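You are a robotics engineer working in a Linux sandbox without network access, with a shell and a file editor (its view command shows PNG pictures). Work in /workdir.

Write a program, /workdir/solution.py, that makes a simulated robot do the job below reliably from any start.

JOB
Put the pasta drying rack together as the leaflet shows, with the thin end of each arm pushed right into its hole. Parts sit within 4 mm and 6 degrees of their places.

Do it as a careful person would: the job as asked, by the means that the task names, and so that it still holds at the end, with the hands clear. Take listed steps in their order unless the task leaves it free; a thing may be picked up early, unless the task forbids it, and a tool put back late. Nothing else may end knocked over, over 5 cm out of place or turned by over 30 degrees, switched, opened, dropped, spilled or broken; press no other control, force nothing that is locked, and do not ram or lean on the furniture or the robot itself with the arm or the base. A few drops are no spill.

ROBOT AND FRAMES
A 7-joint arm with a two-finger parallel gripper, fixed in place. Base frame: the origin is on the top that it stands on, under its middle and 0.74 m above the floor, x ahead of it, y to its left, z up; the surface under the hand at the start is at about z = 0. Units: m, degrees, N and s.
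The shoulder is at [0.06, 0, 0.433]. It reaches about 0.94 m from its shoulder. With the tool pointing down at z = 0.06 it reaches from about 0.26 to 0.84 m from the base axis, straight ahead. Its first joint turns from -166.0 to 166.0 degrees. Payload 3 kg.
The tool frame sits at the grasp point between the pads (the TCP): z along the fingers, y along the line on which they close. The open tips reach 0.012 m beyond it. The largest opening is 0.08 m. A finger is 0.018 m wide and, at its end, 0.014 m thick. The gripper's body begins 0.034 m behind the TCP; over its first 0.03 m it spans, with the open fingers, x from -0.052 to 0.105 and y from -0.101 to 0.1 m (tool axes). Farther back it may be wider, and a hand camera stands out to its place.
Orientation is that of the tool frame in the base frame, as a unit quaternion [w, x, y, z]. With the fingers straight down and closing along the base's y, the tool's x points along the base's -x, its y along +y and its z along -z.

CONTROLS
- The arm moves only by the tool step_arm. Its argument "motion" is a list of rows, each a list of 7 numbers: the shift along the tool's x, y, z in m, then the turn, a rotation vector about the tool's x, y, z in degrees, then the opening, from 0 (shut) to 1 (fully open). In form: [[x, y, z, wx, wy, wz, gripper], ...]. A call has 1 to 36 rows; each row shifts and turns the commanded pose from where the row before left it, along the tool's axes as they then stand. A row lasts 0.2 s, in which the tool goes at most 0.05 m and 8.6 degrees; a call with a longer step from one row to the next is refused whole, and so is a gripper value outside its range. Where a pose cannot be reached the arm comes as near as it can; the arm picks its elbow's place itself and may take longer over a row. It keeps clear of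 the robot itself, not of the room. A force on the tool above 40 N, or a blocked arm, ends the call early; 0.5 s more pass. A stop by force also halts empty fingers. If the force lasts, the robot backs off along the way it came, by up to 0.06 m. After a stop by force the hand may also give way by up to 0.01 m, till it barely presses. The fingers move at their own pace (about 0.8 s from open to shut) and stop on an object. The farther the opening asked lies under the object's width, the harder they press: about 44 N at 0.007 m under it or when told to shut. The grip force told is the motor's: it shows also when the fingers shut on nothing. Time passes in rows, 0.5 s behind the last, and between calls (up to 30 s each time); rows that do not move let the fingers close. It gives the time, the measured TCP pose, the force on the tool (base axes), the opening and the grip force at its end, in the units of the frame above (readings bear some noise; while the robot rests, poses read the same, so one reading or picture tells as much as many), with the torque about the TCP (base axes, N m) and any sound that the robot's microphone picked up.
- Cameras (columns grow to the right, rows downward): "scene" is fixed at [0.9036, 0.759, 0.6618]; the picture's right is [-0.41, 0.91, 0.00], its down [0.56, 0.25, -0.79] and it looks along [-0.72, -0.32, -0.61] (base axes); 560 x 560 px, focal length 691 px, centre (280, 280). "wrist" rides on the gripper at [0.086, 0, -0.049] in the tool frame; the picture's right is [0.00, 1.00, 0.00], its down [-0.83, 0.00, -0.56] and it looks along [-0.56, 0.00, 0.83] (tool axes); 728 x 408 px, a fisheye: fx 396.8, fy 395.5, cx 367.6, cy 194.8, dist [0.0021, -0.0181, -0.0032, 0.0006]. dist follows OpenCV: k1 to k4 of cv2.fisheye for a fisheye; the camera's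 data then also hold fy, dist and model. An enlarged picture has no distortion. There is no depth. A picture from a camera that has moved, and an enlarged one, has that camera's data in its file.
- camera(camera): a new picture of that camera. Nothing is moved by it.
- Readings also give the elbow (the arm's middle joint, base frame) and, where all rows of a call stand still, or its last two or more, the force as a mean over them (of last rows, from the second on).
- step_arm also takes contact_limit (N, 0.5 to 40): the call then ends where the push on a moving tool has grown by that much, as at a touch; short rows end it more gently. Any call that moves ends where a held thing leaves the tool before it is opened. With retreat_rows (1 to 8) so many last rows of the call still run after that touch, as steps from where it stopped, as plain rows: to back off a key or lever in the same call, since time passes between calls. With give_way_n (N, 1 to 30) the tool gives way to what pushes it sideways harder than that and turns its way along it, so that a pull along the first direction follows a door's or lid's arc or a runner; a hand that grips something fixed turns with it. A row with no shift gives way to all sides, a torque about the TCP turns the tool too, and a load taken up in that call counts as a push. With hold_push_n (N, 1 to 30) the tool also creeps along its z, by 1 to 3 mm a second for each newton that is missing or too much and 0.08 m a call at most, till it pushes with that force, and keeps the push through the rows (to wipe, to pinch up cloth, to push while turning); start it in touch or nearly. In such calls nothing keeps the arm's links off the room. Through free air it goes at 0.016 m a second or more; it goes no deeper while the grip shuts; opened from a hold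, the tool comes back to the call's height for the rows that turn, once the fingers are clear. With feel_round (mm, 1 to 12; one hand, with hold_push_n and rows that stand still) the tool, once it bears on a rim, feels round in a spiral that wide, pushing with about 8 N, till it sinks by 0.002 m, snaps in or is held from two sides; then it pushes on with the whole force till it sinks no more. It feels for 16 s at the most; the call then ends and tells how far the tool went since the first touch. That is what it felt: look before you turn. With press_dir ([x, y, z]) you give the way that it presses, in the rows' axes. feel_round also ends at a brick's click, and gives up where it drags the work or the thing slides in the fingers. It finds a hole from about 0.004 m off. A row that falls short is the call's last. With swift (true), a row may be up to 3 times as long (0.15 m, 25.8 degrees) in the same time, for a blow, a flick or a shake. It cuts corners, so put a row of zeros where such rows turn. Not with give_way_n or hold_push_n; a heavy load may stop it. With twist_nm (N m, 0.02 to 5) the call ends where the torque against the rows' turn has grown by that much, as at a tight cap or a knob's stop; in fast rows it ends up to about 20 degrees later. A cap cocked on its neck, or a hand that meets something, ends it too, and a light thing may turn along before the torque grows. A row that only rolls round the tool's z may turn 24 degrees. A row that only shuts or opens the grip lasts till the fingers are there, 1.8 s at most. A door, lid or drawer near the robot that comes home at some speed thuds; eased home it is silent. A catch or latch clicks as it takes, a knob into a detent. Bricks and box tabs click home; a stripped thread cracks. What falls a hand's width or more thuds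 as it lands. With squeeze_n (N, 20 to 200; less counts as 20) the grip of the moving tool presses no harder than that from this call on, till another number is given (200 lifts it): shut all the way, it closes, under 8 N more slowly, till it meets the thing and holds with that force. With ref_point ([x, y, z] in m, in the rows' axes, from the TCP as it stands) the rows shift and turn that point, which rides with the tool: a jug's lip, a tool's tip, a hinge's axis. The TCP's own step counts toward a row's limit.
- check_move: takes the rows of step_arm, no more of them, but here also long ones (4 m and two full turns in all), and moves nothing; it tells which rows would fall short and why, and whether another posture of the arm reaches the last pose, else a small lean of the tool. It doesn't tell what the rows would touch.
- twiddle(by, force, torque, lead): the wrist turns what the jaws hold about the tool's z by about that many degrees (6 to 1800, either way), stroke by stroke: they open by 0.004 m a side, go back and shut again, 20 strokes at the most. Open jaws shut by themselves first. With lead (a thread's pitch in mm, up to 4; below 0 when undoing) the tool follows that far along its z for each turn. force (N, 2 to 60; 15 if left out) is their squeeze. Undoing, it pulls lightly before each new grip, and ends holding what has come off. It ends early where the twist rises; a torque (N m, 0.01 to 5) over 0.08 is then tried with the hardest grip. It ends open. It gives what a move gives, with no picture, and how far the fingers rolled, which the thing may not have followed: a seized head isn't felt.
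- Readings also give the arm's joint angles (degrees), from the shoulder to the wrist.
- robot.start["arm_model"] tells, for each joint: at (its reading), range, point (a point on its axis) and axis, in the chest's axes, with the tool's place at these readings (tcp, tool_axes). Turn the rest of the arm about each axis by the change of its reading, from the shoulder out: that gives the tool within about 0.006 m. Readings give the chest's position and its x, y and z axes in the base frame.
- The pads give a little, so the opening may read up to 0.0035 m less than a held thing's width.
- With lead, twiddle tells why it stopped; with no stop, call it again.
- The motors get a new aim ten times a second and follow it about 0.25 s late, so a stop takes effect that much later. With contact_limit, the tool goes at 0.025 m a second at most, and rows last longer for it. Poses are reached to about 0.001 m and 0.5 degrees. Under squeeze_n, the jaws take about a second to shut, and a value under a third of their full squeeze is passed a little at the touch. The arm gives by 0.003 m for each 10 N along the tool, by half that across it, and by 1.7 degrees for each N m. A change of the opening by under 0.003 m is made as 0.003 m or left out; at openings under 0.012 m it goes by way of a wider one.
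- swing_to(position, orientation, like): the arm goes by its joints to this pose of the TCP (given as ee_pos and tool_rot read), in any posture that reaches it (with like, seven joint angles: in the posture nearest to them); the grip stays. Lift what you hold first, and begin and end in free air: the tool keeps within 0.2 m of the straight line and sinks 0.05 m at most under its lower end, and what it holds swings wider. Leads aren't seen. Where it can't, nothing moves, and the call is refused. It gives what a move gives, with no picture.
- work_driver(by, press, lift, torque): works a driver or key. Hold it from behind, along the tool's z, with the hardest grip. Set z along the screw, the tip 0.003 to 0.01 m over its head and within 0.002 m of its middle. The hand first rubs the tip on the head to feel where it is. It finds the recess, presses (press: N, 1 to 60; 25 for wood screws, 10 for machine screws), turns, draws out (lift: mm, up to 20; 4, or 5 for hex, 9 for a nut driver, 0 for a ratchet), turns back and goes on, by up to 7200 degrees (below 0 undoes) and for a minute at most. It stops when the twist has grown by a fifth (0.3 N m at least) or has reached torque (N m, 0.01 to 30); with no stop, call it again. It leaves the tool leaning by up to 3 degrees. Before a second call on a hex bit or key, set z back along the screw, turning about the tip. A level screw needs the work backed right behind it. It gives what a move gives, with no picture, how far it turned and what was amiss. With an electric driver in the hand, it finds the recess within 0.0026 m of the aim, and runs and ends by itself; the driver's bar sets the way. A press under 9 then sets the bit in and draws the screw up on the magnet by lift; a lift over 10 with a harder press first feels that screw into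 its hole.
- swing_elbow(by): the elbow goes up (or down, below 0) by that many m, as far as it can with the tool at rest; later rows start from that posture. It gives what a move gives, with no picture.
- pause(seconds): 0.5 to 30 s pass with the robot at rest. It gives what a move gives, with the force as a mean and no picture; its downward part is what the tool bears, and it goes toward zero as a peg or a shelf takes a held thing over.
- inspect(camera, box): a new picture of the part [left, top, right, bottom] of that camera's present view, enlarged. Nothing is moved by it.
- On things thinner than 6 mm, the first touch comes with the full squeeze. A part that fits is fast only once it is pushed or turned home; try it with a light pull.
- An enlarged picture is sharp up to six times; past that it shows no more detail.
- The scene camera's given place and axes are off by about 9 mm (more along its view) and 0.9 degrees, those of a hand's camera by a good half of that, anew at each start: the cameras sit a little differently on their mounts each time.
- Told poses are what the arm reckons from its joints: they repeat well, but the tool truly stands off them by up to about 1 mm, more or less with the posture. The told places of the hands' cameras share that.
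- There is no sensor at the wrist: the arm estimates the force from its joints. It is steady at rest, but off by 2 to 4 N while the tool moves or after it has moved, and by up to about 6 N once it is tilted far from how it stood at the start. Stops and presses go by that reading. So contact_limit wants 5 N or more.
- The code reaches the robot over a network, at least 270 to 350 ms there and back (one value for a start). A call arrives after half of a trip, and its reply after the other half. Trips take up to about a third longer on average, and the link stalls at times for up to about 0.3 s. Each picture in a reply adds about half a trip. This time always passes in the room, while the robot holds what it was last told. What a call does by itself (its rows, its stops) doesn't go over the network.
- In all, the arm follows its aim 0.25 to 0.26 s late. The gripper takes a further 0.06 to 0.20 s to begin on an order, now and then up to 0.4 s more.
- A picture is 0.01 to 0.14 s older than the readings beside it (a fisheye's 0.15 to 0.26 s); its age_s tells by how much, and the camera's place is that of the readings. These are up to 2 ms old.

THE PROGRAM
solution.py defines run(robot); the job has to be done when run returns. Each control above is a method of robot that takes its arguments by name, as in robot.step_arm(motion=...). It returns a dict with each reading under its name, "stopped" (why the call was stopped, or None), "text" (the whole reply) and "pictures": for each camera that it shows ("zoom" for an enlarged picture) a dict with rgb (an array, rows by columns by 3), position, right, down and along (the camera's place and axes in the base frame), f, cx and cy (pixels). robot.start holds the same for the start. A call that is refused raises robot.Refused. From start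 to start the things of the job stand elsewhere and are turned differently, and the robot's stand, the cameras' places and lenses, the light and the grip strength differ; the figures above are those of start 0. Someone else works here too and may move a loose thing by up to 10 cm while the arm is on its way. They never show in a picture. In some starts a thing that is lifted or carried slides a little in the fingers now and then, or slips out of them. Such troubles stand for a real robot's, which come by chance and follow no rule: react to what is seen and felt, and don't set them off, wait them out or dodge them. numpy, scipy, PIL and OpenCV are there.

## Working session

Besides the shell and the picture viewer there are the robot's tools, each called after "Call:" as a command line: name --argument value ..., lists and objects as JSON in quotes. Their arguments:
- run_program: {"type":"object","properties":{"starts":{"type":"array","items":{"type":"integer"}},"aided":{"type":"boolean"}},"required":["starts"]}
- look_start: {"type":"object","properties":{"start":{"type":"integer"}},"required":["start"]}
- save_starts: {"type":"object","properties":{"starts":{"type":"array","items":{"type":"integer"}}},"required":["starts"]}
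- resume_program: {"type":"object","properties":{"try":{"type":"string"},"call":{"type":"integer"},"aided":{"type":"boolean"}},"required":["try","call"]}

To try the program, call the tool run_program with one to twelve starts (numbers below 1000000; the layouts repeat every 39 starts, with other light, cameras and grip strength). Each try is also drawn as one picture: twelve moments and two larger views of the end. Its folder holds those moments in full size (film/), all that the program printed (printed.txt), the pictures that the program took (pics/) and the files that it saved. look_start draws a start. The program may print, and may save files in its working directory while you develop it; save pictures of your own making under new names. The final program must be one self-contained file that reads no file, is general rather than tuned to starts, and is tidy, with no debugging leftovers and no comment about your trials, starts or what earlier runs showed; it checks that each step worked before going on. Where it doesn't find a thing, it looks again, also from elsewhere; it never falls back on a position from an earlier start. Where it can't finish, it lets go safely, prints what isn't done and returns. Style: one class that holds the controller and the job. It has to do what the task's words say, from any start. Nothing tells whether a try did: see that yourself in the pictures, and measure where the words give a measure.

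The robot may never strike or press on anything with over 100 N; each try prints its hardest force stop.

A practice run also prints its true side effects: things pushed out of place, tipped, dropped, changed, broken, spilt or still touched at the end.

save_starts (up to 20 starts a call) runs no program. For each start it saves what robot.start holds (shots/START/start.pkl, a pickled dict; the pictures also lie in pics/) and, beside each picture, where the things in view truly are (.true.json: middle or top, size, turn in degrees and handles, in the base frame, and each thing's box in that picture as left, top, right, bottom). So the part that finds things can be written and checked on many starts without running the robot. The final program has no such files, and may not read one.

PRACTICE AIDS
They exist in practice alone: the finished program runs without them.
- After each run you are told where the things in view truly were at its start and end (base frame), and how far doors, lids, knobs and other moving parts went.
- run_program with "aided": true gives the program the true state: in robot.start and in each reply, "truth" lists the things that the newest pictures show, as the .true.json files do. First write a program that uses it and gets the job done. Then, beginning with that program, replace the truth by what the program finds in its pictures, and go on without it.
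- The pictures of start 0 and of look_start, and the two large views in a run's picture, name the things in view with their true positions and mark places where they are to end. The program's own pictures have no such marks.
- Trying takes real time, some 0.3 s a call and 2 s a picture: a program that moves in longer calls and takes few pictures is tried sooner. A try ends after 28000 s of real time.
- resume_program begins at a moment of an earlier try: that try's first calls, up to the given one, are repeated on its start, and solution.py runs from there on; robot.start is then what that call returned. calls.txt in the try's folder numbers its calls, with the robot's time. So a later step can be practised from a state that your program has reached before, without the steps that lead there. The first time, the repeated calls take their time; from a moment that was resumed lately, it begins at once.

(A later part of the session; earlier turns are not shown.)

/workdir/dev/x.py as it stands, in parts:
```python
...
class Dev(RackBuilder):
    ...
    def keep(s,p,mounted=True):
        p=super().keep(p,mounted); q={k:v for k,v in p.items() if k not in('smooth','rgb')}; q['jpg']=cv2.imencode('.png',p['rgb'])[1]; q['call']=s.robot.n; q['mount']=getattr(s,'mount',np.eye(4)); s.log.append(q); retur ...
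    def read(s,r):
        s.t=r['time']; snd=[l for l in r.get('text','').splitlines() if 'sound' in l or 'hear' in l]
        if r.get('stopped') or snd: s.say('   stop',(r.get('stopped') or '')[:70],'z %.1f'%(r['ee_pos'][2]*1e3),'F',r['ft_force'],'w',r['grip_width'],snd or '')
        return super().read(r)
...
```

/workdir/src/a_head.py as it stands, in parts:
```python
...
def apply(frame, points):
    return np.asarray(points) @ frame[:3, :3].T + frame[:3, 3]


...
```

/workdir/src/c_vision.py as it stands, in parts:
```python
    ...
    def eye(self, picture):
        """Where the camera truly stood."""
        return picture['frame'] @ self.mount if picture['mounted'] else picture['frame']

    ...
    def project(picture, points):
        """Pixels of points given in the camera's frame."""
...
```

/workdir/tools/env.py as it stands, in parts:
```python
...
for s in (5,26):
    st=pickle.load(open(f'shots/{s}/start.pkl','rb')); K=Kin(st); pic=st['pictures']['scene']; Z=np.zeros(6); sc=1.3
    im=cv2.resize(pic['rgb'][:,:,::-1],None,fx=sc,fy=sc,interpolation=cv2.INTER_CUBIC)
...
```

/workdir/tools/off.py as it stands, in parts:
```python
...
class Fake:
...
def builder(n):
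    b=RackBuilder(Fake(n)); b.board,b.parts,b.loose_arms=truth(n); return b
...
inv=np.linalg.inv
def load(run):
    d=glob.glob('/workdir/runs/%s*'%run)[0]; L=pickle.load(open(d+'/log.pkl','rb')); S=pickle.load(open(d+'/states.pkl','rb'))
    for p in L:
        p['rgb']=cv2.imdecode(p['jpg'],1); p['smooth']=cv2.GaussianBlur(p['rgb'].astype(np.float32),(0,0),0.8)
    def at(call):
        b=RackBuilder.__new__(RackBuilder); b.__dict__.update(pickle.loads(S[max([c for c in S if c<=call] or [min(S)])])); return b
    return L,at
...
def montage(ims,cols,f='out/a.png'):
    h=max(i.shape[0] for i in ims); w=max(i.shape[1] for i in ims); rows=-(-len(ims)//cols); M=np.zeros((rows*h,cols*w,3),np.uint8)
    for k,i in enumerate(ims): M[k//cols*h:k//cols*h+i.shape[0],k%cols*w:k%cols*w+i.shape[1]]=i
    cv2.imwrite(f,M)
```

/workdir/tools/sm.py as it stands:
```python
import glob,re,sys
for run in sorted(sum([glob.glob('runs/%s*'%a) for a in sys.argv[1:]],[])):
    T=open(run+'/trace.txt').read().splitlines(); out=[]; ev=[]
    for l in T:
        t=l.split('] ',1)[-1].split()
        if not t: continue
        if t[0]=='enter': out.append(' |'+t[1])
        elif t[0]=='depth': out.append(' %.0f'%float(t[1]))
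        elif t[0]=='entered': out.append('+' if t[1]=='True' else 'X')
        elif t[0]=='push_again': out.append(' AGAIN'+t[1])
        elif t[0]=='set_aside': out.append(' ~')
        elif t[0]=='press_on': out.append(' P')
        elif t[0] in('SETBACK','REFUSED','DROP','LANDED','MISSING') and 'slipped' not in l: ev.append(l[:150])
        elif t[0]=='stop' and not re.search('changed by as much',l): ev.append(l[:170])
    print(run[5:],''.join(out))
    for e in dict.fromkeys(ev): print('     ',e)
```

```bash
cd /workdir; cat src/*.py > solution.py; sed -n '268,284p' src/g_job.py | head -5; grep -n "def advance" -A 14 src/g_job.py; for r in runs/02[239]_* runs/031_*; do echo "== $r"; grep -h -B2 -A0 "SETBACK" $r/trace.txt | grep -v "^--" | cut -c1-170 | head -12; done | head -150
```

```text
    # ---- The job ----

    def advance(self):
        """Does the next piece of the job. Returns whether the rack is complete."""
        if self.stale and not (self.held and self.held[0] != 'arm'):
270:    def advance(self):
271-        """Does the next piece of the job. Returns whether the rack is complete."""
272-        if self.stale and not (self.held and self.held[0] != 'arm'):
273-            self.take_stock()
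274-        unseated = [hole for hole, out in self.standing_out.items() if out > SEATED]
275-        if self.held and (self.stale or self.misfits > 2 or not self.mountable()):
276-            self.set_aside()
277-        elif self.held:
278-            self.misfits += 1
279-            {'post': self.mount_post, 'head': self.mount_head, 'arm': self.mount_arm}[self.held[0]]()
280-        elif 'head' not in self.fixed:
281-            kind = 'head' if 'post' in self.fixed else 'post'
282-            if kind not in self.parts or not self.pick(kind, self.parts[kind], self.grips(kind)):
283-                raise RuntimeError(f"The {kind} can't be taken.")
284-        elif unseated:
== runs/022_start25
== runs/022_start39
== runs/022_start42
[32 65s p10]    fit look_closely head 0.92 [-0.9  0.3  0.  -0.   0.  -0.6]
[34 69s p10]    stop stopped in row 11: the force on the tool changed by as much as was ask z 71.1 F [0.5, -1.1, 3.2] w 0.0798 
[35 71s p10] SETBACK Something is in the way to the head.
[179 375s p41]    fit look_closely arm 0.85 [-3.8 -0.1 -0.5 -0.1  0.7 -0. ]
[181 380s p41]    stop stopped in row 12: the force on the tool passed its limit at 40 N (the z 14.4 F [-1.2, -1.0, 1.0] w 0.0221 
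[182 381s p41] SETBACK Something is in the way to the arm.
[246 553s p56]    fit look_closely arm 0.80 [-0.   0.9  3.4 -0.1 -0.  -0. ]
[246 553s p56]    fit look_closely arm 0.82 [   0.2    0.6 -166.1  179.9   -0.     0.7]
[251 563s p56] SETBACK The arm isn't between the fingers as it should be.
[306 682s p69] take_hold arm
[306 682s p69]    held False 0.0216 None [-0.18 -0.26 -0.  ]
[306 682s p69] SETBACK No loose arm can be taken.
== runs/022_start49
== runs/022_start51
[167 356s p36]    fit look_closely arm 0.94 [-3.5 -0.7  0.4 -0.   0.7 -0. ]
[169 362s p36]    stop stopped in row 12: the force on the tool changed by as much as was ask z 14.9 F [-0.7, -0.5, -0.6] w 0.022 
[170 364s p36] SETBACK Something is in the way to the arm.
[230 510s p50]    fit look_closely arm 0.93 [-2.9  0.3 -1.3  0.1  0.4  0. ]
[232 516s p50]    stop stopped in row 12: the force on the tool changed by as much as was ask z 14.8 F [-1.3, -0.1, -0.2] w 0.022 
[233 518s p50] SETBACK Something is in the way to the arm.
[266 590s p58] take_hold arm
[266 590s p58]    held False 0.0221 None [-0.06 -0.32  0.  ]
[266 590s p58] SETBACK No loose arm can be taken.
[278 612s p62] take_hold arm
[278 612s p62]    held False 0.0799 None [-0.06 -0.32  0.  ]
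[278 612s p62] SETBACK No loose arm can be taken.
== runs/022_start73
== runs/023_start40
== runs/023_start41
[52 115s p13]    held True 0.0085 [154.   0.  37.   0.  80.   0.] [ 0.28 -0.04  0.03]
[53 117s p13]    stop stopped in row 5: the held thing left the tool; the commanded pose is  z 92.7 F [0.7, 1.4, -0.4] w 0.0 
[53 117s p13] SETBACK The arm slipped out of the fingers.
== runs/023_start44
[160 383s p33]    fit measure_head head 0.61 [-1.4 -1.4  0.   0.  -0.   0.1]
[160 383s p33]    arm 6 out 0.0 sup 0.00
[160 383s p33] SETBACK The arm didn't stay in its hole.
== runs/023_start45
[180 410s p39] mount_arm
[181 412s p39]    stop the held thing left the tool; the commanded pose is now the measured o z 229.4 F [0.7, 0.4, 1.0] w 0.0 
[181 412s p39] SETBACK The arm slipped out of the fingers.
== runs/023_start46
[76 165s p20]    fit measure_head head 1.49 [ 0.1 -1.9 -0.  -0.   0.   0. ]
[77 170s p20]    entered False
[77 170s p20] SETBACK The arm didn't find its hole.
== runs/023_start47
== runs/023_start50
[204 473s p44]    fit measure_head head 1.38 [ 0. -0.  0.  0. -0. -0.]
[205 479s p44]    entered False
[205 479s p44] SETBACK The arm didn't find its hole.
[234 542s p54]    fit measure_head head 1.83 [ 0.   0.   0.1  0.  -0.1 -0. ]
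[235 547s p54]    entered False
[235 547s p54] SETBACK The arm didn't find its hole.
== runs/023_start52
[145 322s p28]    held True 0.0085 [-59.   0. -20. 154.   0. -93.] [-0.28 -0.04  0.03]
[146 324s p28]    stop stopped in row 5: the held thing left the tool; the commanded pose is  z 91.2 F [-0.6, -0.4, 0.8] w 0.0 
[146 324s p28] SETBACK The arm slipped out of the fingers.
== runs/023_start53
[153 339s p32] mount_arm
[154 342s p32]    stop the held thing left the tool; the commanded pose is now the measured o z 307.2 F [-0.5, -0.5, -0.3] w 0.0 ['heard: thud']
[154 342s p32] SETBACK The arm slipped out of the fingers.
[212 471s p45]    held True 0.009 [63.  0. 31.  0. 72.  0.] [-0.   -0.32  0.01]
[213 474s p45]    stop stopped in row 5: the held thing left the tool; the commanded pose is  z 70.1 F [1.0, 0.4, -0.9] w 0.0 
[213 474s p45] SETBACK The arm slipped out of the fingers.
[240 536s p51]    fit measure_load arm 0.94 [-2.5  1.2 -1.6 -0.4 -0.3 -0. ]
[242 540s p51]    stop stopped in row 5: the held thing left the tool; the commanded pose is  z 23.3 F [0.6, -0.2, 2.0] w 0.0 
[242 540s p51] SETBACK The arm slipped out of the fingers.
[262 588s p56] mount_arm
[263 590s p56]    stop the held thing left the tool; the commanded pose is now the measured o z 223.7 F [0.4, 0.1, -0.6] w 0.0 ['heard: thud']
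[263 590s p56] SETBACK The arm slipped out of the fingers.
== runs/023_start54
== runs/023_start55
[12 30s p6]    fit look_closely post 0.00 [ 0.  0. -0.  0.  0. -0.]
[12 30s p6]    fit look_closely post 0.00 [ 0.  0. -0.  0.  0. -0.]
[12 30s p6] SETBACK The post isn't where it was.
[166 366s p41]    fit measure_head head 1.68 [0. 0. 0. 0. 0. 0.]
[167 372s p41]    entered False
[167 372s p41] SETBACK The arm didn't find its hole.
== runs/023_start56
[127 285s p30]    fit measure_load arm 0.23 [ 7.1  0.5 -0.  -0.1 -0.8  0. ]
[127 285s p30]    fit measure_load arm 0.35 [21.  -0.2 -1.3  0.5 16.6 -0. ]
[127 285s p30] SETBACK It isn't clear how the arm sits in the fingers.
[141 312s p35]    fit measure_load arm 0.22 [ 7.2  0.3 -0.  -0.  -0.9  0. ]
[141 312s p35]    fit measure_load arm 0.32 [  4.4   0.3 -10.   -0.1   0.1   0. ]
[141 312s p35] SETBACK It isn't clear how the arm sits in the fingers.
[260 570s p60]    fit measure_head head 1.23 [ 1.4 -0.7  0.   0.   0.   0. ]
[260 570s p60]    arm 3 out 1.0 sup 0.02
[260 570s p60] SETBACK The arm didn't stay in its hole.
== runs/029_start41
== runs/029_start46
== runs/029_start47
== runs/029_start52
== runs/029_start54
== runs/029_start55
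[11 28s p5]    fit look_closely post 0.04 [ 0.   1.2 -0.  -1.2  0.   0. ]
[11 28s p5]    fit look_closely post 0.05 [ 0.1  1.1 -0.  -1.2  0.1  0. ]
[11 28s p5] SETBACK The post isn't where it was.
== runs/031_start53
[178 420s p43] enter 3 0 0
[180 424s p44]    fit measure_head head 0.53 [ 0.  0. -0. -0. -0.  0.]
[180 424s p44] SETBACK The head isn't where it was.
== runs/031_start57
[16 43s p5]    held True 0.0257 [19.  0. 14.  0. 66.  0.] [-0.17  0.1   0.03]
[17 45s p5]    stop stopped in row 5: the held thing left the tool; the commanded pose is  z 77.7 F [-2.4, -0.5, 0.5] w 0.0 
[17 45s p5] SETBACK The post slipped out of the fingers.
== runs/031_start58
[29 68s p8] take_hold head
[32 73s p9]    fit look_closely head 0.05 [-3.  -4.   0.  -0.  -0.   2.2]
[32 73s p9] SETBACK The head isn't where it was.
== runs/031_start59
== runs/031_start60
== runs/031_start61
[42 97s p10]    fit measure_head head 0.18 [-0.  -0.5 -0.   0.   0.  -0. ]
[42 97s p10]    fit measure_post post 0.12 [-3.3  0.   0.   0.   0.3  0.1]
[42 97s p10] SETBACK The post didn't stay in its place.
[154 366s p38] mount_arm
[156 370s p38]    stop the held thing left the tool; the commanded pose is now the measured o z 304.6 F [0.0, 1.1, -0.6] w 0.0 ['heard: thud']
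[156 370s p38] SETBACK The arm slipped out of the fingers.
== runs/031_start62
[147 361s p35] mount_arm
[149 366s p35]    stop the held thing left the tool; the commanded pose is now the measured o z 340.1 F [-0.4, 1.6, -0.7] w 0.0 ['heard: thud']
[149 366s p35] SETBACK The arm slipped out of the fingers.
== runs/031_start63
[86 197s p24]    fit measure_load arm 0.96 [-0.1  0.1  0.  -0.  -0.3 -0. ]
[86 197s p24]    fit measure_head head 0.55 [ 1.4 -0.1  0.2 -0.   0.  -0.5]
[86 197s p24] SETBACK The head isn't where it was.
== runs/031_start65
== runs/031_start66
== runs/031_start67
[14 36s p5]    fit look_closely post 0.10 [ 0. -3.  0. -0. -0. -0.]
[14 36s p5]    fit look_closely post 0.10 [ 0.3 -3.   0.   0.   0.   0. ]
[14 36s p5] SETBACK The post isn't where it was.
[72 174s p16] set_aside
[74 183s p16]    stop the held thing left the tool; the commanded pose is now the measured o z 86.2 F [0.9, -1.1, -0.8] w 0.0 
[74 183s p16] SETBACK The arm slipped out of the fingers.
== runs/031_start68
```

```bash
cd /workdir; python tools/sm.py 033 | cut -c1-160 | awk '!s[substr($0,index($0,"]"))]++' | head -120; ls runs/033_start70 runs/033_start70/film
```

```text
033_start69  P P ~ |4 0 1 -8X |4 7+ 16 ~ |0 7+ 17 |2 8+ 22 |6 7+ 16 |3 7+ 13 17 ~ |7 8+ 16
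      [60 157s p12] DROP arm from [ 0.1  -0.35  0.11] filled set()
      [74 180s p16] LANDED [-0.07 -0.74  0.01] [-0.24 -0.74  0.01]
      [111 291s p26] DROP arm from [0.2  0.01 0.23] filled {4}
      [112 293s p26]    stop  z 228.0 F [1.8, -0.3, -2.1] w 0.0221 ['heard: thud']
      [125 315s p30] LANDED [0.4  0.07 0.02] [0.24 0.02 0.02]
      [125 315s p30] LANDED [ 0.13 -0.69  0.01] [ 0.3  -0.69  0.01]
      [135 367s p31] DROP arm from [-0.18 -0.14  0.09] filled {4}
      [149 391s p35] LANDED [-0.15 -0.07  0.03] [-0.22 -0.22  0.03]
      [160 448s p36] DROP arm from [-0.27 -0.01  0.09] filled {4}
      [175 473s p40] LANDED [-0.26  0.08  0.03] [-0.27 -0.09  0.03]
      [184 520s p41] DROP arm from [ 0.01 -0.36  0.16] filled {4}
      [185 521s p41]    stop  z 179.0 F [0.7, -0.5, -0.4] w 0.0218 ['heard: thud']
      [198 542s p45] LANDED [-0.08 -0.4   0.01] [ 0.08 -0.34  0.01]
      [207 583s p46] DROP arm from [ 0.14 -0.1   0.23] filled {4}
      [208 584s p46]    stop  z 236.4 F [0.0, 0.0, -0.1] w 0.0221 ['heard: thud']
      [220 604s p50] LANDED [ 0.06 -0.29  0.01] [ 0.17 -0.42  0.01]
      [283 799s p68] SETBACK The arm isn't where it was.
      [311 858s p77] LANDED [ 0.15 -0.03  0.03] [ 0.13 -0.2   0.03]
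033_start70  P P ~ |2 8+ 17 |6 7+ 17 |4 9+ 18 |0 8+ 16 |3 8+ 17 |7 8+ 16
      [11 30s p5] SETBACK The post isn't where it was.
      [81 214s p18] DROP arm from [0.24 0.04 0.29] filled set()
      [82 216s p18]    stop  z 285.6 F [-0.1, -0.4, -1.1] w 0.0218 ['heard: thud']
      [94 235s p22] LANDED [0.25 0.05 0.03] [ 0.21 -0.12  0.03]
      [94 235s p22] LANDED [0.17 0.18 0.01] [0.34 0.19 0.01]
      [102 274s p23] DROP arm from [-0.19 -0.05  0.08] filled set()
      [115 293s p27] LANDED [-0.19  0.04  0.03] [-0.19 -0.13  0.03]
      [204 561s p49] DROP arm from [-0.27  0.13  0.14] filled {0, 2, 4, 6}
      [205 563s p49]    stop  z 144.9 F [-1.4, 0.9, -2.6] w 0.0222 ['heard: thud']
      [219 586s p53] LANDED [-0.41  0.11  0.01] [-0.27  0.01  0.01]
      [248 670s p59] DROP arm from [ 0.18 -0.09  0.29] filled {0, 2, 3, 4, 6}
      [249 672s p59]    stop  z 303.6 F [-1.3, -0.7, -0.8] w 0.0215 ['heard: thud']
      [261 692s p63] LANDED [ 0.1  -0.02  0.02] [ 0.27 -0.01  0.02]
      [286 764s p70] SETBACK No loose arm can be taken.
033_start71  P P P ~ |2 7+ 14 17 |4 8+ 16
      [119 317s p26] DROP arm from [ 0.06 -0.11  0.3 ] filled {2, 4}
      [120 319s p26]    stop  z 303.7 F [0.4, -0.5, -0.6] w 0.0216 ['heard: thud']
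      [133 340s p30] LANDED [ 0.31 -0.7   0.01] [ 0.14 -0.69  0.01]
033_start72  P P ~ ~ |2 7+ 17 |6 7+ 16 ~ |4 7+ 16 ~ |0 7+ 18 |3 7+ 17 |5 7+ 16 |7 7+ 16 ~ |1 6+ 16
      [107 288s p21] DROP arm from [-0.19 -0.04  0.08] filled {2}
      [148 381s p31] DROP arm from [ 0.14 -0.04  0.08] filled {2, 6}
      [164 408s p35] LANDED [0.15 0.04 0.03] [ 0.14 -0.13  0.03]
      [176 443s p36] DROP arm from [ 0.03 -0.01  0.36] filled {2, 6}
      [177 445s p36]    stop  z 359.0 F [0.0, 0.1, -2.7] w 0.0219 ['heard: thud, thud, thud']
      [190 466s p40] LANDED [0.07 0.05 0.02] [0.2  0.15 0.02]
      [200 495s p41] DROP arm from [0.22 0.11 0.18] filled {2, 6}
      [215 521s p45] LANDED [0.26 0.2  0.02] [0.18 0.05 0.02]
      [224 561s p46] DROP arm from [0.15 0.14 0.27] filled {2, 6}
      [225 562s p46]    stop  z 280.6 F [-0.7, -0.6, -1.9] w 0.0216 ['heard: thud']
      [245 631s p53] LANDED [ 0.2  -0.29  0.01] [ 0.03 -0.29  0.01]
      [245 631s p53] LANDED [0.13 0.05 0.03] [0.17 0.21 0.01]
      [253 663s p54] DROP arm from [ 0.19 -0.04  0.08] filled {2, 6}
      [270 702s p59] LANDED [0.19 0.04 0.03] [ 0.19 -0.13  0.03]
      [338 899s p78] SETBACK Something is in the way to the arm.
      [351 918s p82] LANDED [0.08 0.05 0.02] [0.22 0.15 0.02]
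      [449 1155s p106] LANDED [0.17 0.2  0.02] [0.06 0.07 0.02]
033_start74  P P P ~ |2 7+ 16 17 |6 6+ 16 |4 6+ 16 |0 7+ 16 |1 7+ 16 |7 8+ 17
      [64 157s p13] DROP arm from [ 0.24 -0.21  0.12] filled set()
      [77 176s p17] LANDED [ 0.17 -0.17  0.01] [ 0.33 -0.25  0.01]
      [109 264s p24] DROP arm from [0.12 0.07 0.34] filled {2}
      [110 265s p24]    stop  z 333.2 F [0.5, -3.4, 0.4] w 0.0219 ['heard: thud']
      [122 283s p28] LANDED [0.15 0.04 0.02] [ 0.15 -0.13  0.02]
      [122 283s p28] LANDED [0.07 0.12 0.02] [0.23 0.16 0.02]
      [129 315s p29] DROP arm from [ 0.24 -0.04  0.08] filled {2}
      [141 333s p33] LANDED [0.15 0.04 0.03] [ 0.15 -0.13  0.03]
      [141 333s p33] LANDED [0.24 0.04 0.03] [ 0.24 -0.13  0.03]
      [169 425s p39] DROP arm from [-0.15  0.02  0.16] filled {2, 6}
      [182 443s p43] LANDED [-0.22  0.07  0.03] [-0.09 -0.04  0.03]
      [227 576s p54] DROP arm from [ 0.23 -0.19  0.29] filled {0, 2, 4, 6}
      [228 577s p54]    stop  z 295.7 F [0.8, -0.7, -1.7] w 0.0218 ['heard: thud']
      [243 600s p58] LANDED [0.07 0.12 0.02] [0.23 0.16 0.01]
      [243 600s p58] LANDED [ 0.15 -0.16  0.02] [ 0.31 -0.22  0.01]
      [262 672s p61] DROP arm from [-0.08  0.15  0.33] filled {0, 2, 4, 6}
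      [263 674s p61]    stop  z 341.5 F [-1.1, 0.3, -2.0] w 0.0218 ['heard: thud']
      [276 695s p65] LANDED [-0.2   0.15  0.01] [-0.03  0.18  0.01]
      [325 824s p79] LANDED [0.07 0.11 0.02] [0.23 0.16 0.02]
033_start75  P P ~ |4 7+ 16 |2 8+ 17 |0 6+ 17 |6 8+ 16 |1 8+ 18 |3 1 0 -7X |3 8+ 18 |7 7+ 17
      [126 317s p29] DROP arm from [ 0.17 -0.03  0.24] filled {0, 2, 4}
      [127 319s p29]    stop  z 244.8 F [-0.6, -1.0, -0.3] w 0.0221 ['heard: thud']
      [139 338s p33] LANDED [0.15 0.05 0.03] [ 0.22 -0.1   0.03]
      [147 364s p34] DROP arm from [0.2  0.02 0.18] filled {0, 2, 4}
      [148 365s p34]    stop  z 187.7 F [-0.5, -0.1, -0.3] w 0.0218 ['heard: thud']
      [160 384s p38] LANDED [0.24 0.22 0.01] [0.41 0.17 0.01]
runs/033_start70:
calls.txt
film
film.png
log.pkl
pics
printed.txt
solution.py
states.pkl
trace.txt
truth.pkl

runs/033_start70/film:
00_0s.png
01_38s.png
02_79s.png
03_110s.png
04_175s.png
05_257s.png
06_374s.png
07_526s.png
08_728s.png
09_860s.png
10_1008s.png
11_1141s.png
```

View /workdir/runs/033_start70/film.png

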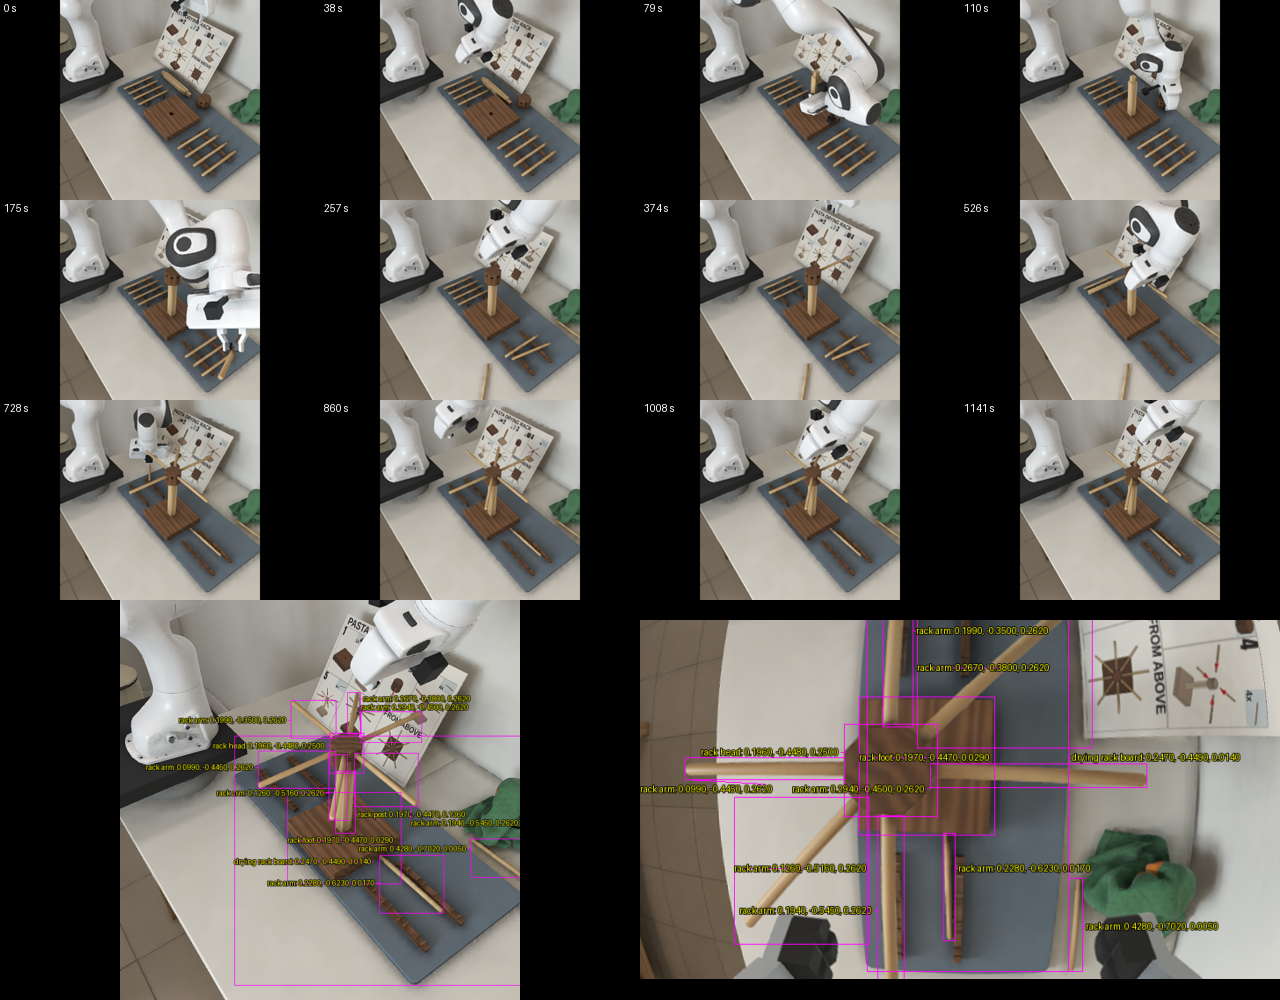

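```bash
cd /workdir; cat tools/env.py | head -40; ls shots | tr '\n' ' '; python - <<'E'
import json
print([ (t['name']) for t in json.load(open('/workdir/shots/0/pics/000_scene.true.json'))['things']])
E
python - <<'E'
exec(open('/workdir/tools/off.py').read())
import os; os.chdir('/workdir')
# rectified top views (z=0) of the scene picture in board frame for all layouts
ims=[]
for n in range(39):
    b=builder(n); p=b.keep(b.robot.start['pictures']['scene'],mounted=False)
    xs=np.arange(-0.6,0.6,0.004); ys=np.arange(0.5,-0.5,-0.004)
    P=apply(b.board,np.dstack([*np.meshgrid(xs,ys),np.zeros((len(ys),len(xs)))]))
    px=np.float32(b.project(p,apply(inv(p['frame']),P)))
    im=cv2.remap(p['rgb'][...,::-1].copy(),px[...,0],px[...,1],cv2.INTER_LINEAR)
    im=cv2.resize(im,None,fx=0.75,fy=0.75,interpolation=cv2.INTER_AREA)
    r=apply(inv(b.board),np.zeros(3)); cv2.circle(im,(int((r[0]+.6)/.004*.75),int((.5-r[1])/.004*.75)),4,(0,0,255),-1)
    cv2.putText(im,str(n),(4,16),0,0.55,(0,255,255),1); ims.append(im)
montage(ims,7)
E
```

```text
import sys; sys.path.insert(0,'dev')
from vis import *; from kin import *; import pickle, json
def hd(deg): return np.array([np.cos(np.radians(deg)),np.sin(np.radians(deg)),0])
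def row(link,a,b,r,n): return [(link,*(np.array(a)+(np.array(b)-np.array(a))*t),r) for t in np.linspace(0,1,n)]
# relative to the shoulder, arm straight up
S=row(1,(0,0,0),(0,0,0.19),0.07,4)+row(1,(0,.07,0),(0,-.07,0),.06,2)+row(2,(0,0,.2),(.08,-.06,.316),.06,3)+row(3,(.0825,-.055,.316),(.0825,.055,.316),.058,3)+row(3,(.05,.03,.36),(0,0,.43),.06,2)
S+=row(4,(0,0,.47),(0,.03,.52),.058,2)+row(4,(0,.075,.56),(0,.095,.65),.035,4)+row(4,(0,.08,.7),(0,.02,.7),.052,3)+row(5,(0,-.005,.7),(.088,0,.7),.052,3)+row(5,(.088,0,.735),(.088,0,.67),.048,3)+row(6,(.088,0,.645),(.088,0,.63),.046,2)
S=np.array(S)
ims=[]
for s in (5,26):
    st=pickle.load(open(f'shots/{s}/start.pkl','rb')); K=Kin(st); pic=st['pictures']['scene']; Z=np.zeros(6); sc=1.3
    im=cv2.resize(pic['rgb'][:,:,::-1],None,fx=sc,fy=sc,interpolation=cv2.INTER_CUBIC)
    def line(a,b,col=(0,255,0)):
        u=project(pic,Z,np.array([a,b],float))*sc; cv2.line(im,tuple(u[0].astype(int).tolist()),tuple(u[1].astype(int).tolist()),col,1)
    R0,t0=K.chain(np.radians([0,0,0,0,0,180,0.])); R,t=K.chain(np.radians(st['joint angles']))
    for l,x,y,z,r in S:
        l=int(l); P=R[0,l]@R0[0,l].T@(np.array([x+.06,y,z+.433])-t0[0,l])+t[0,l]
        u=project(pic,Z,P[None])[0]*sc; cv2.circle(im,tuple(u.astype(int).tolist()),int(r*pic['f']*sc/((P-pic['position'])@pic['along'])),(255,255,0),1)
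    T=json.load(open(f'shots/{s}/pics/000_scene.true.json'))['things']
    l=[x for x in T if 'leaflet' in x['name']][0]; c=np.array(l['centre'])*[1,1,0]; ex=hd(l['yaw']); ey=hd(l['yaw']+90)
    C=[c+ex*a*.21+ey*y+[0,0,z] for a,y,z in((-1,-.0965,0),(1,-.0965,0),(1,.055,.265),(-1,.055,.265))]
    for i in range(4): line(C[i],C[i-1])
    b=[x for x in T if 'board' in x['name']][0]; c=np.array(b['centre'])*[1,1,0]; ex=hd(b['yaw']); ey=hd(b['yaw']+90)
    for y in(-.5,-.4,.4,.5): line(c-ex*.8+ey*y,c+ex*.6+ey*y,(0,0,255))
    ims.append(im)
cv2.imwrite('out/a.png',np.hstack(ims))
def back(s,u,v,z):
    pic=pickle.load(open(f'shots/{s}/start.pkl','rb'))['pictures']['scene']
    d=pic['along']+pic['right']*(u-pic['cx'])/pic['f']+pic['down']*(v-pic['cy'])/pic['f']; return np.round(pic['position']+d*(z-pic['position'][2])/d[2],3)
k=560/480
print('col',back(0,208,106,.1),back(5,(640-480)*k,(637-480)*k,.1),back(26,(984-960)*k,206*k,.1),back(27,(1571-1440)*k,112*k,.1))
print('plate',[back(5,(u-480)*k,(v-480)*k,.1) for u,v in((543,651),(583,706),(695,672),(650,622))])
print('plate',[back(26,(u-960)*k,v*k,.1) for u,v in((1044,262),(1138,199),(1090,165),(961,200))])
0 1 10 11 12 13 14 15 16 17 18 19 2 20 21 22 23 24 25 26 27 28 29 3 30 31 32 33 34 35 36 37 38 39 4 5 6 7 8 9 ['rack foot', 'rack post', 'rack head', 'rack arm', 'rack arm', 'rack arm', 'rack arm', 'rack arm', 'rack arm', 'rack arm', 'rack arm', 'drying rack board', 'drying rack leaflet']
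```

View /workdir/out/a.png

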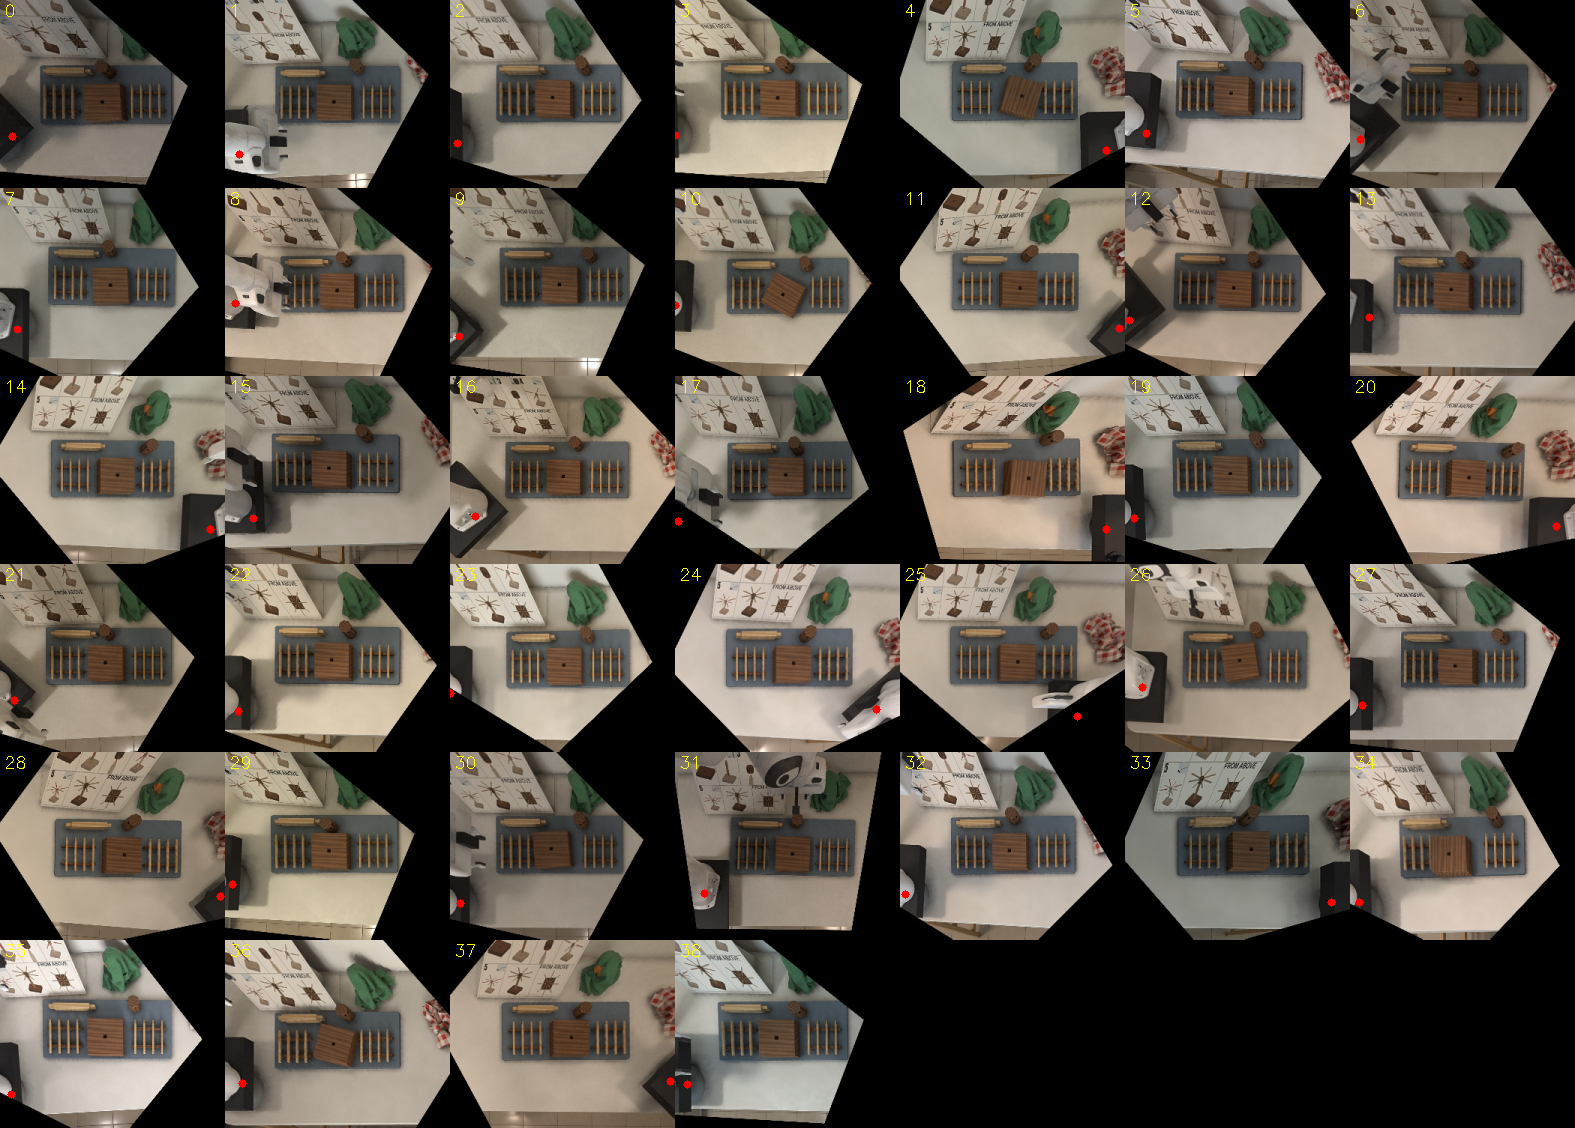

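```bash
cd /workdir; cat > tools/top.py <<'E'
# top.py run:pic ... rectified at z=0.012 in board frame
exec(open('/workdir/tools/off.py').read())
ims=[]
for a in sys.argv[1:]:
    run,ks=a.split(':'); L,at=load(run)
    for i in map(int,ks.split(',')):
        p=L[i-1]; b=at(p['call']); c=0.0016
        xs=np.arange(-0.55,0.55,c); ys=np.arange(0.42,-0.45,-c)
        P=apply(b.board,np.dstack([*np.meshgrid(xs,ys),np.zeros((len(ys),len(xs)))+0.005]))
        px=np.float32(b.project(p,apply(inv(b.eye(p)),P)))
        im=cv2.remap(p['rgb'][...,::-1].copy(),px[...,0],px[...,1],cv2.INTER_LINEAR); im=np.clip(im*(200/np.percentile(p['rgb'],95)),0,255).astype(np.uint8)
        for x in np.arange(-.5,.51,.1):
            for y in np.arange(-.4,.41,.1): cv2.circle(im,(int((x+.55)/c),int((.42-y)/c)),2 if abs(x)+abs(y)>.01 else 5,(0,0,255),-1)
        e=apply(inv(b.board),b.eye(p)[:3,3])
        cv2.putText(im,'%s:%d eye %s'%(run[-2:],i,e.round(2)),(4,16),0,0.55,(0,255,255),1); ims.append(im)
montage(ims,2)
E
grep -n "take_stock" runs/033_start75/trace.txt | head -5;  grep -n "take_stock" runs/033_start74/trace.txt | head -8; python tools/top.py 033_start75:36,38 033_start74:63,65 033_start71:28,30
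```

```text
1:[0 0s p0] take_stock
95:[128 321s p29] take_stock
101:[139 338s p33]    fit take_stock arm 0.90 [-0.   0.2 -1.2  0.   0.  -0. ]
102:[139 338s p33]    fit take_stock arm 0.92 [-0.  -0.  -1.4  0.1  0.  -0. ]
103:[139 338s p33]    fit take_stock arm 0.90 [-0.   0.1 -1.5  0.1  0.   0. ]
1:[0 0s p0] take_stock
40:[66 160s p13] take_stock
43:[77 176s p17]    fit take_stock arm 0.75 [ 0.  -0.5 -0.5  0.1 -0.  -0. ]
44:[77 176s p17]    fit take_stock arm 0.76 [ 0.  -0.5 -0.5  0.1 -0.   0. ]
45:[77 176s p17]    fit take_stock arm 0.73 [ 0.  -0.8  0.   0.2 -0.  -0. ]
46:[77 176s p17]    fit take_stock arm 0.85 [ 2.9 -0.9  0.3  0.3  0.3  0. ]
47:[77 176s p17]    fit take_stock arm 0.89 [-0.  -0.8  1.9  0.   0.   0. ]
48:[77 176s p17]    fit take_stock arm 0.82 [-0.  -0.8  2.  -0.1  0.   0. ]
```

View /workdir/out/a.png

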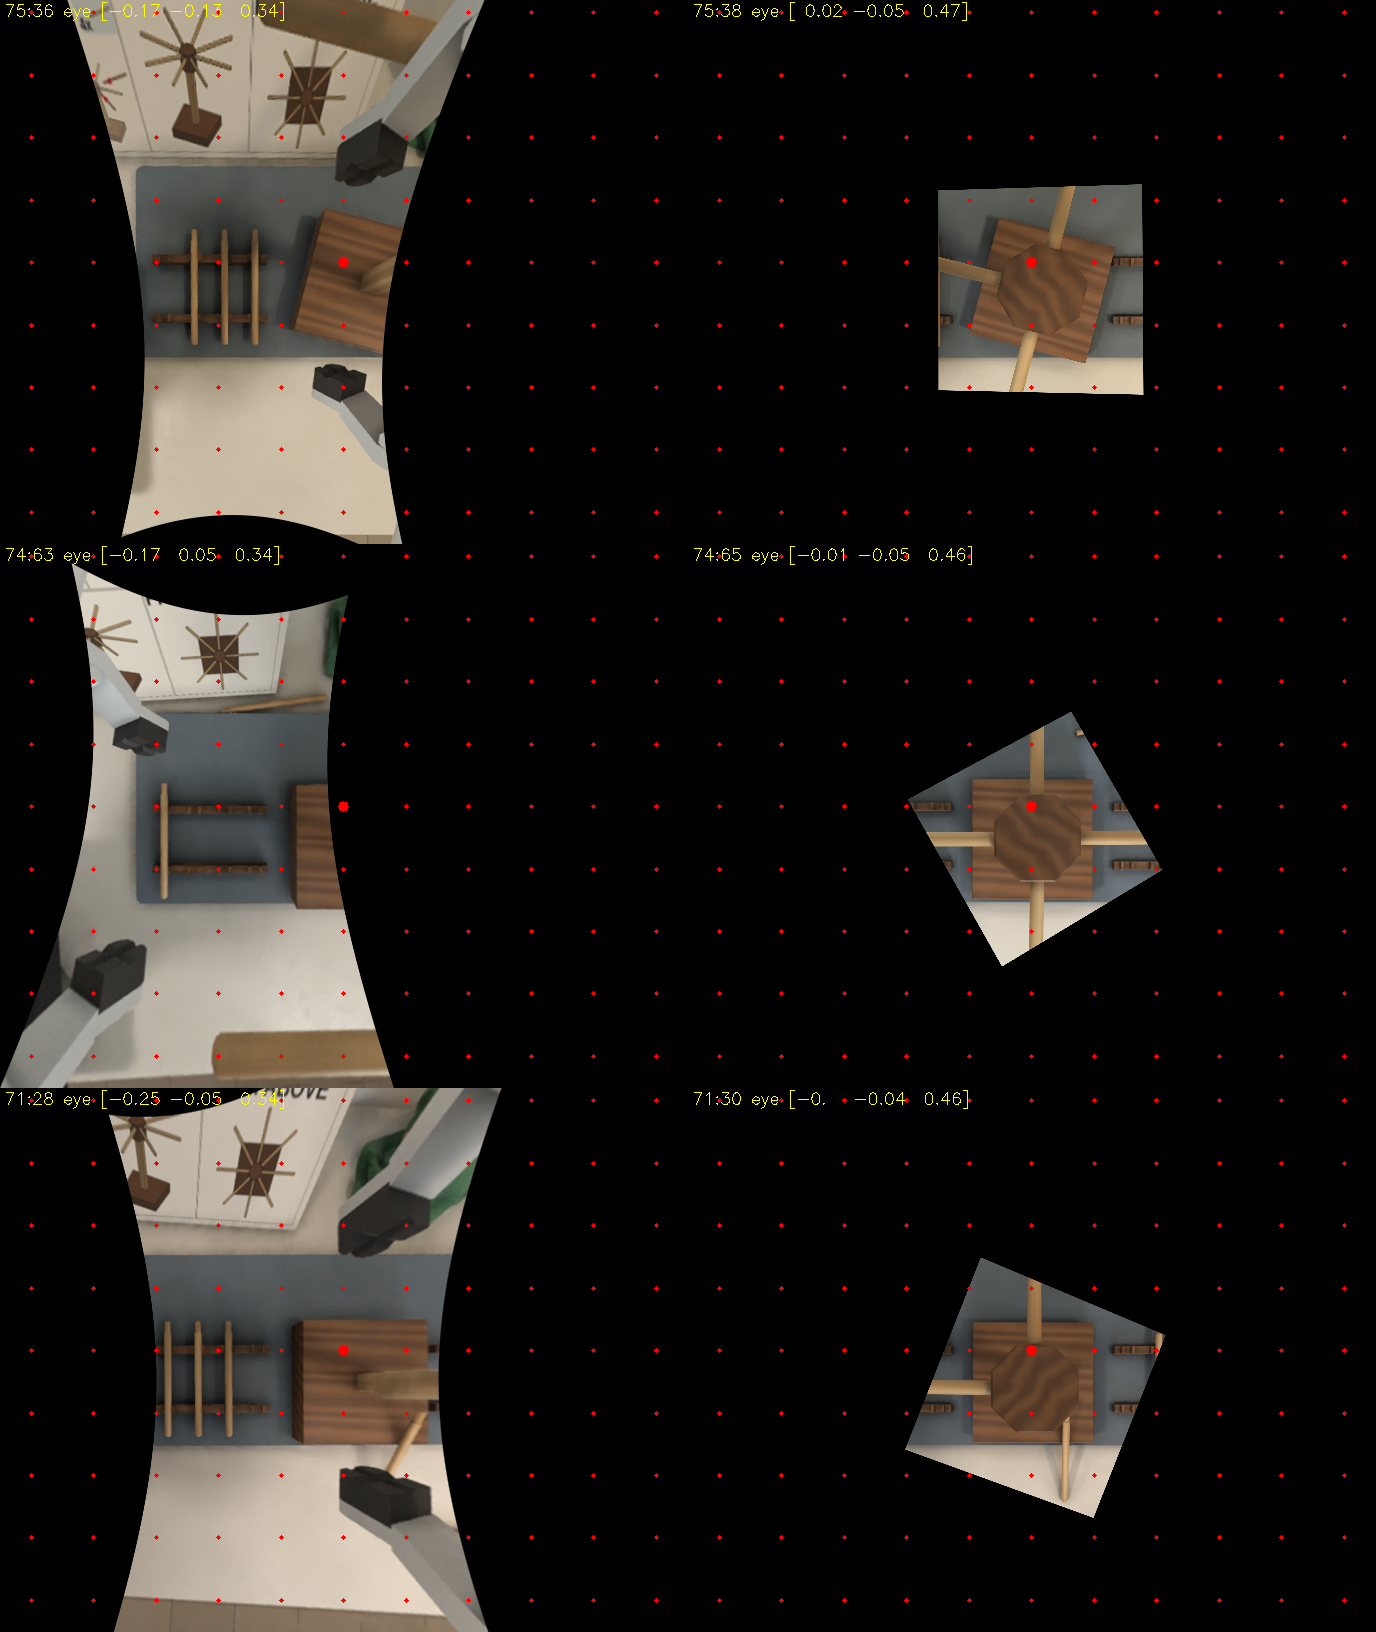

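```bash
cd /workdir; python tools/top.py 033_start75:35,37 033_start74:62,64 033_start70:60,62
```

```text
(no output)
```

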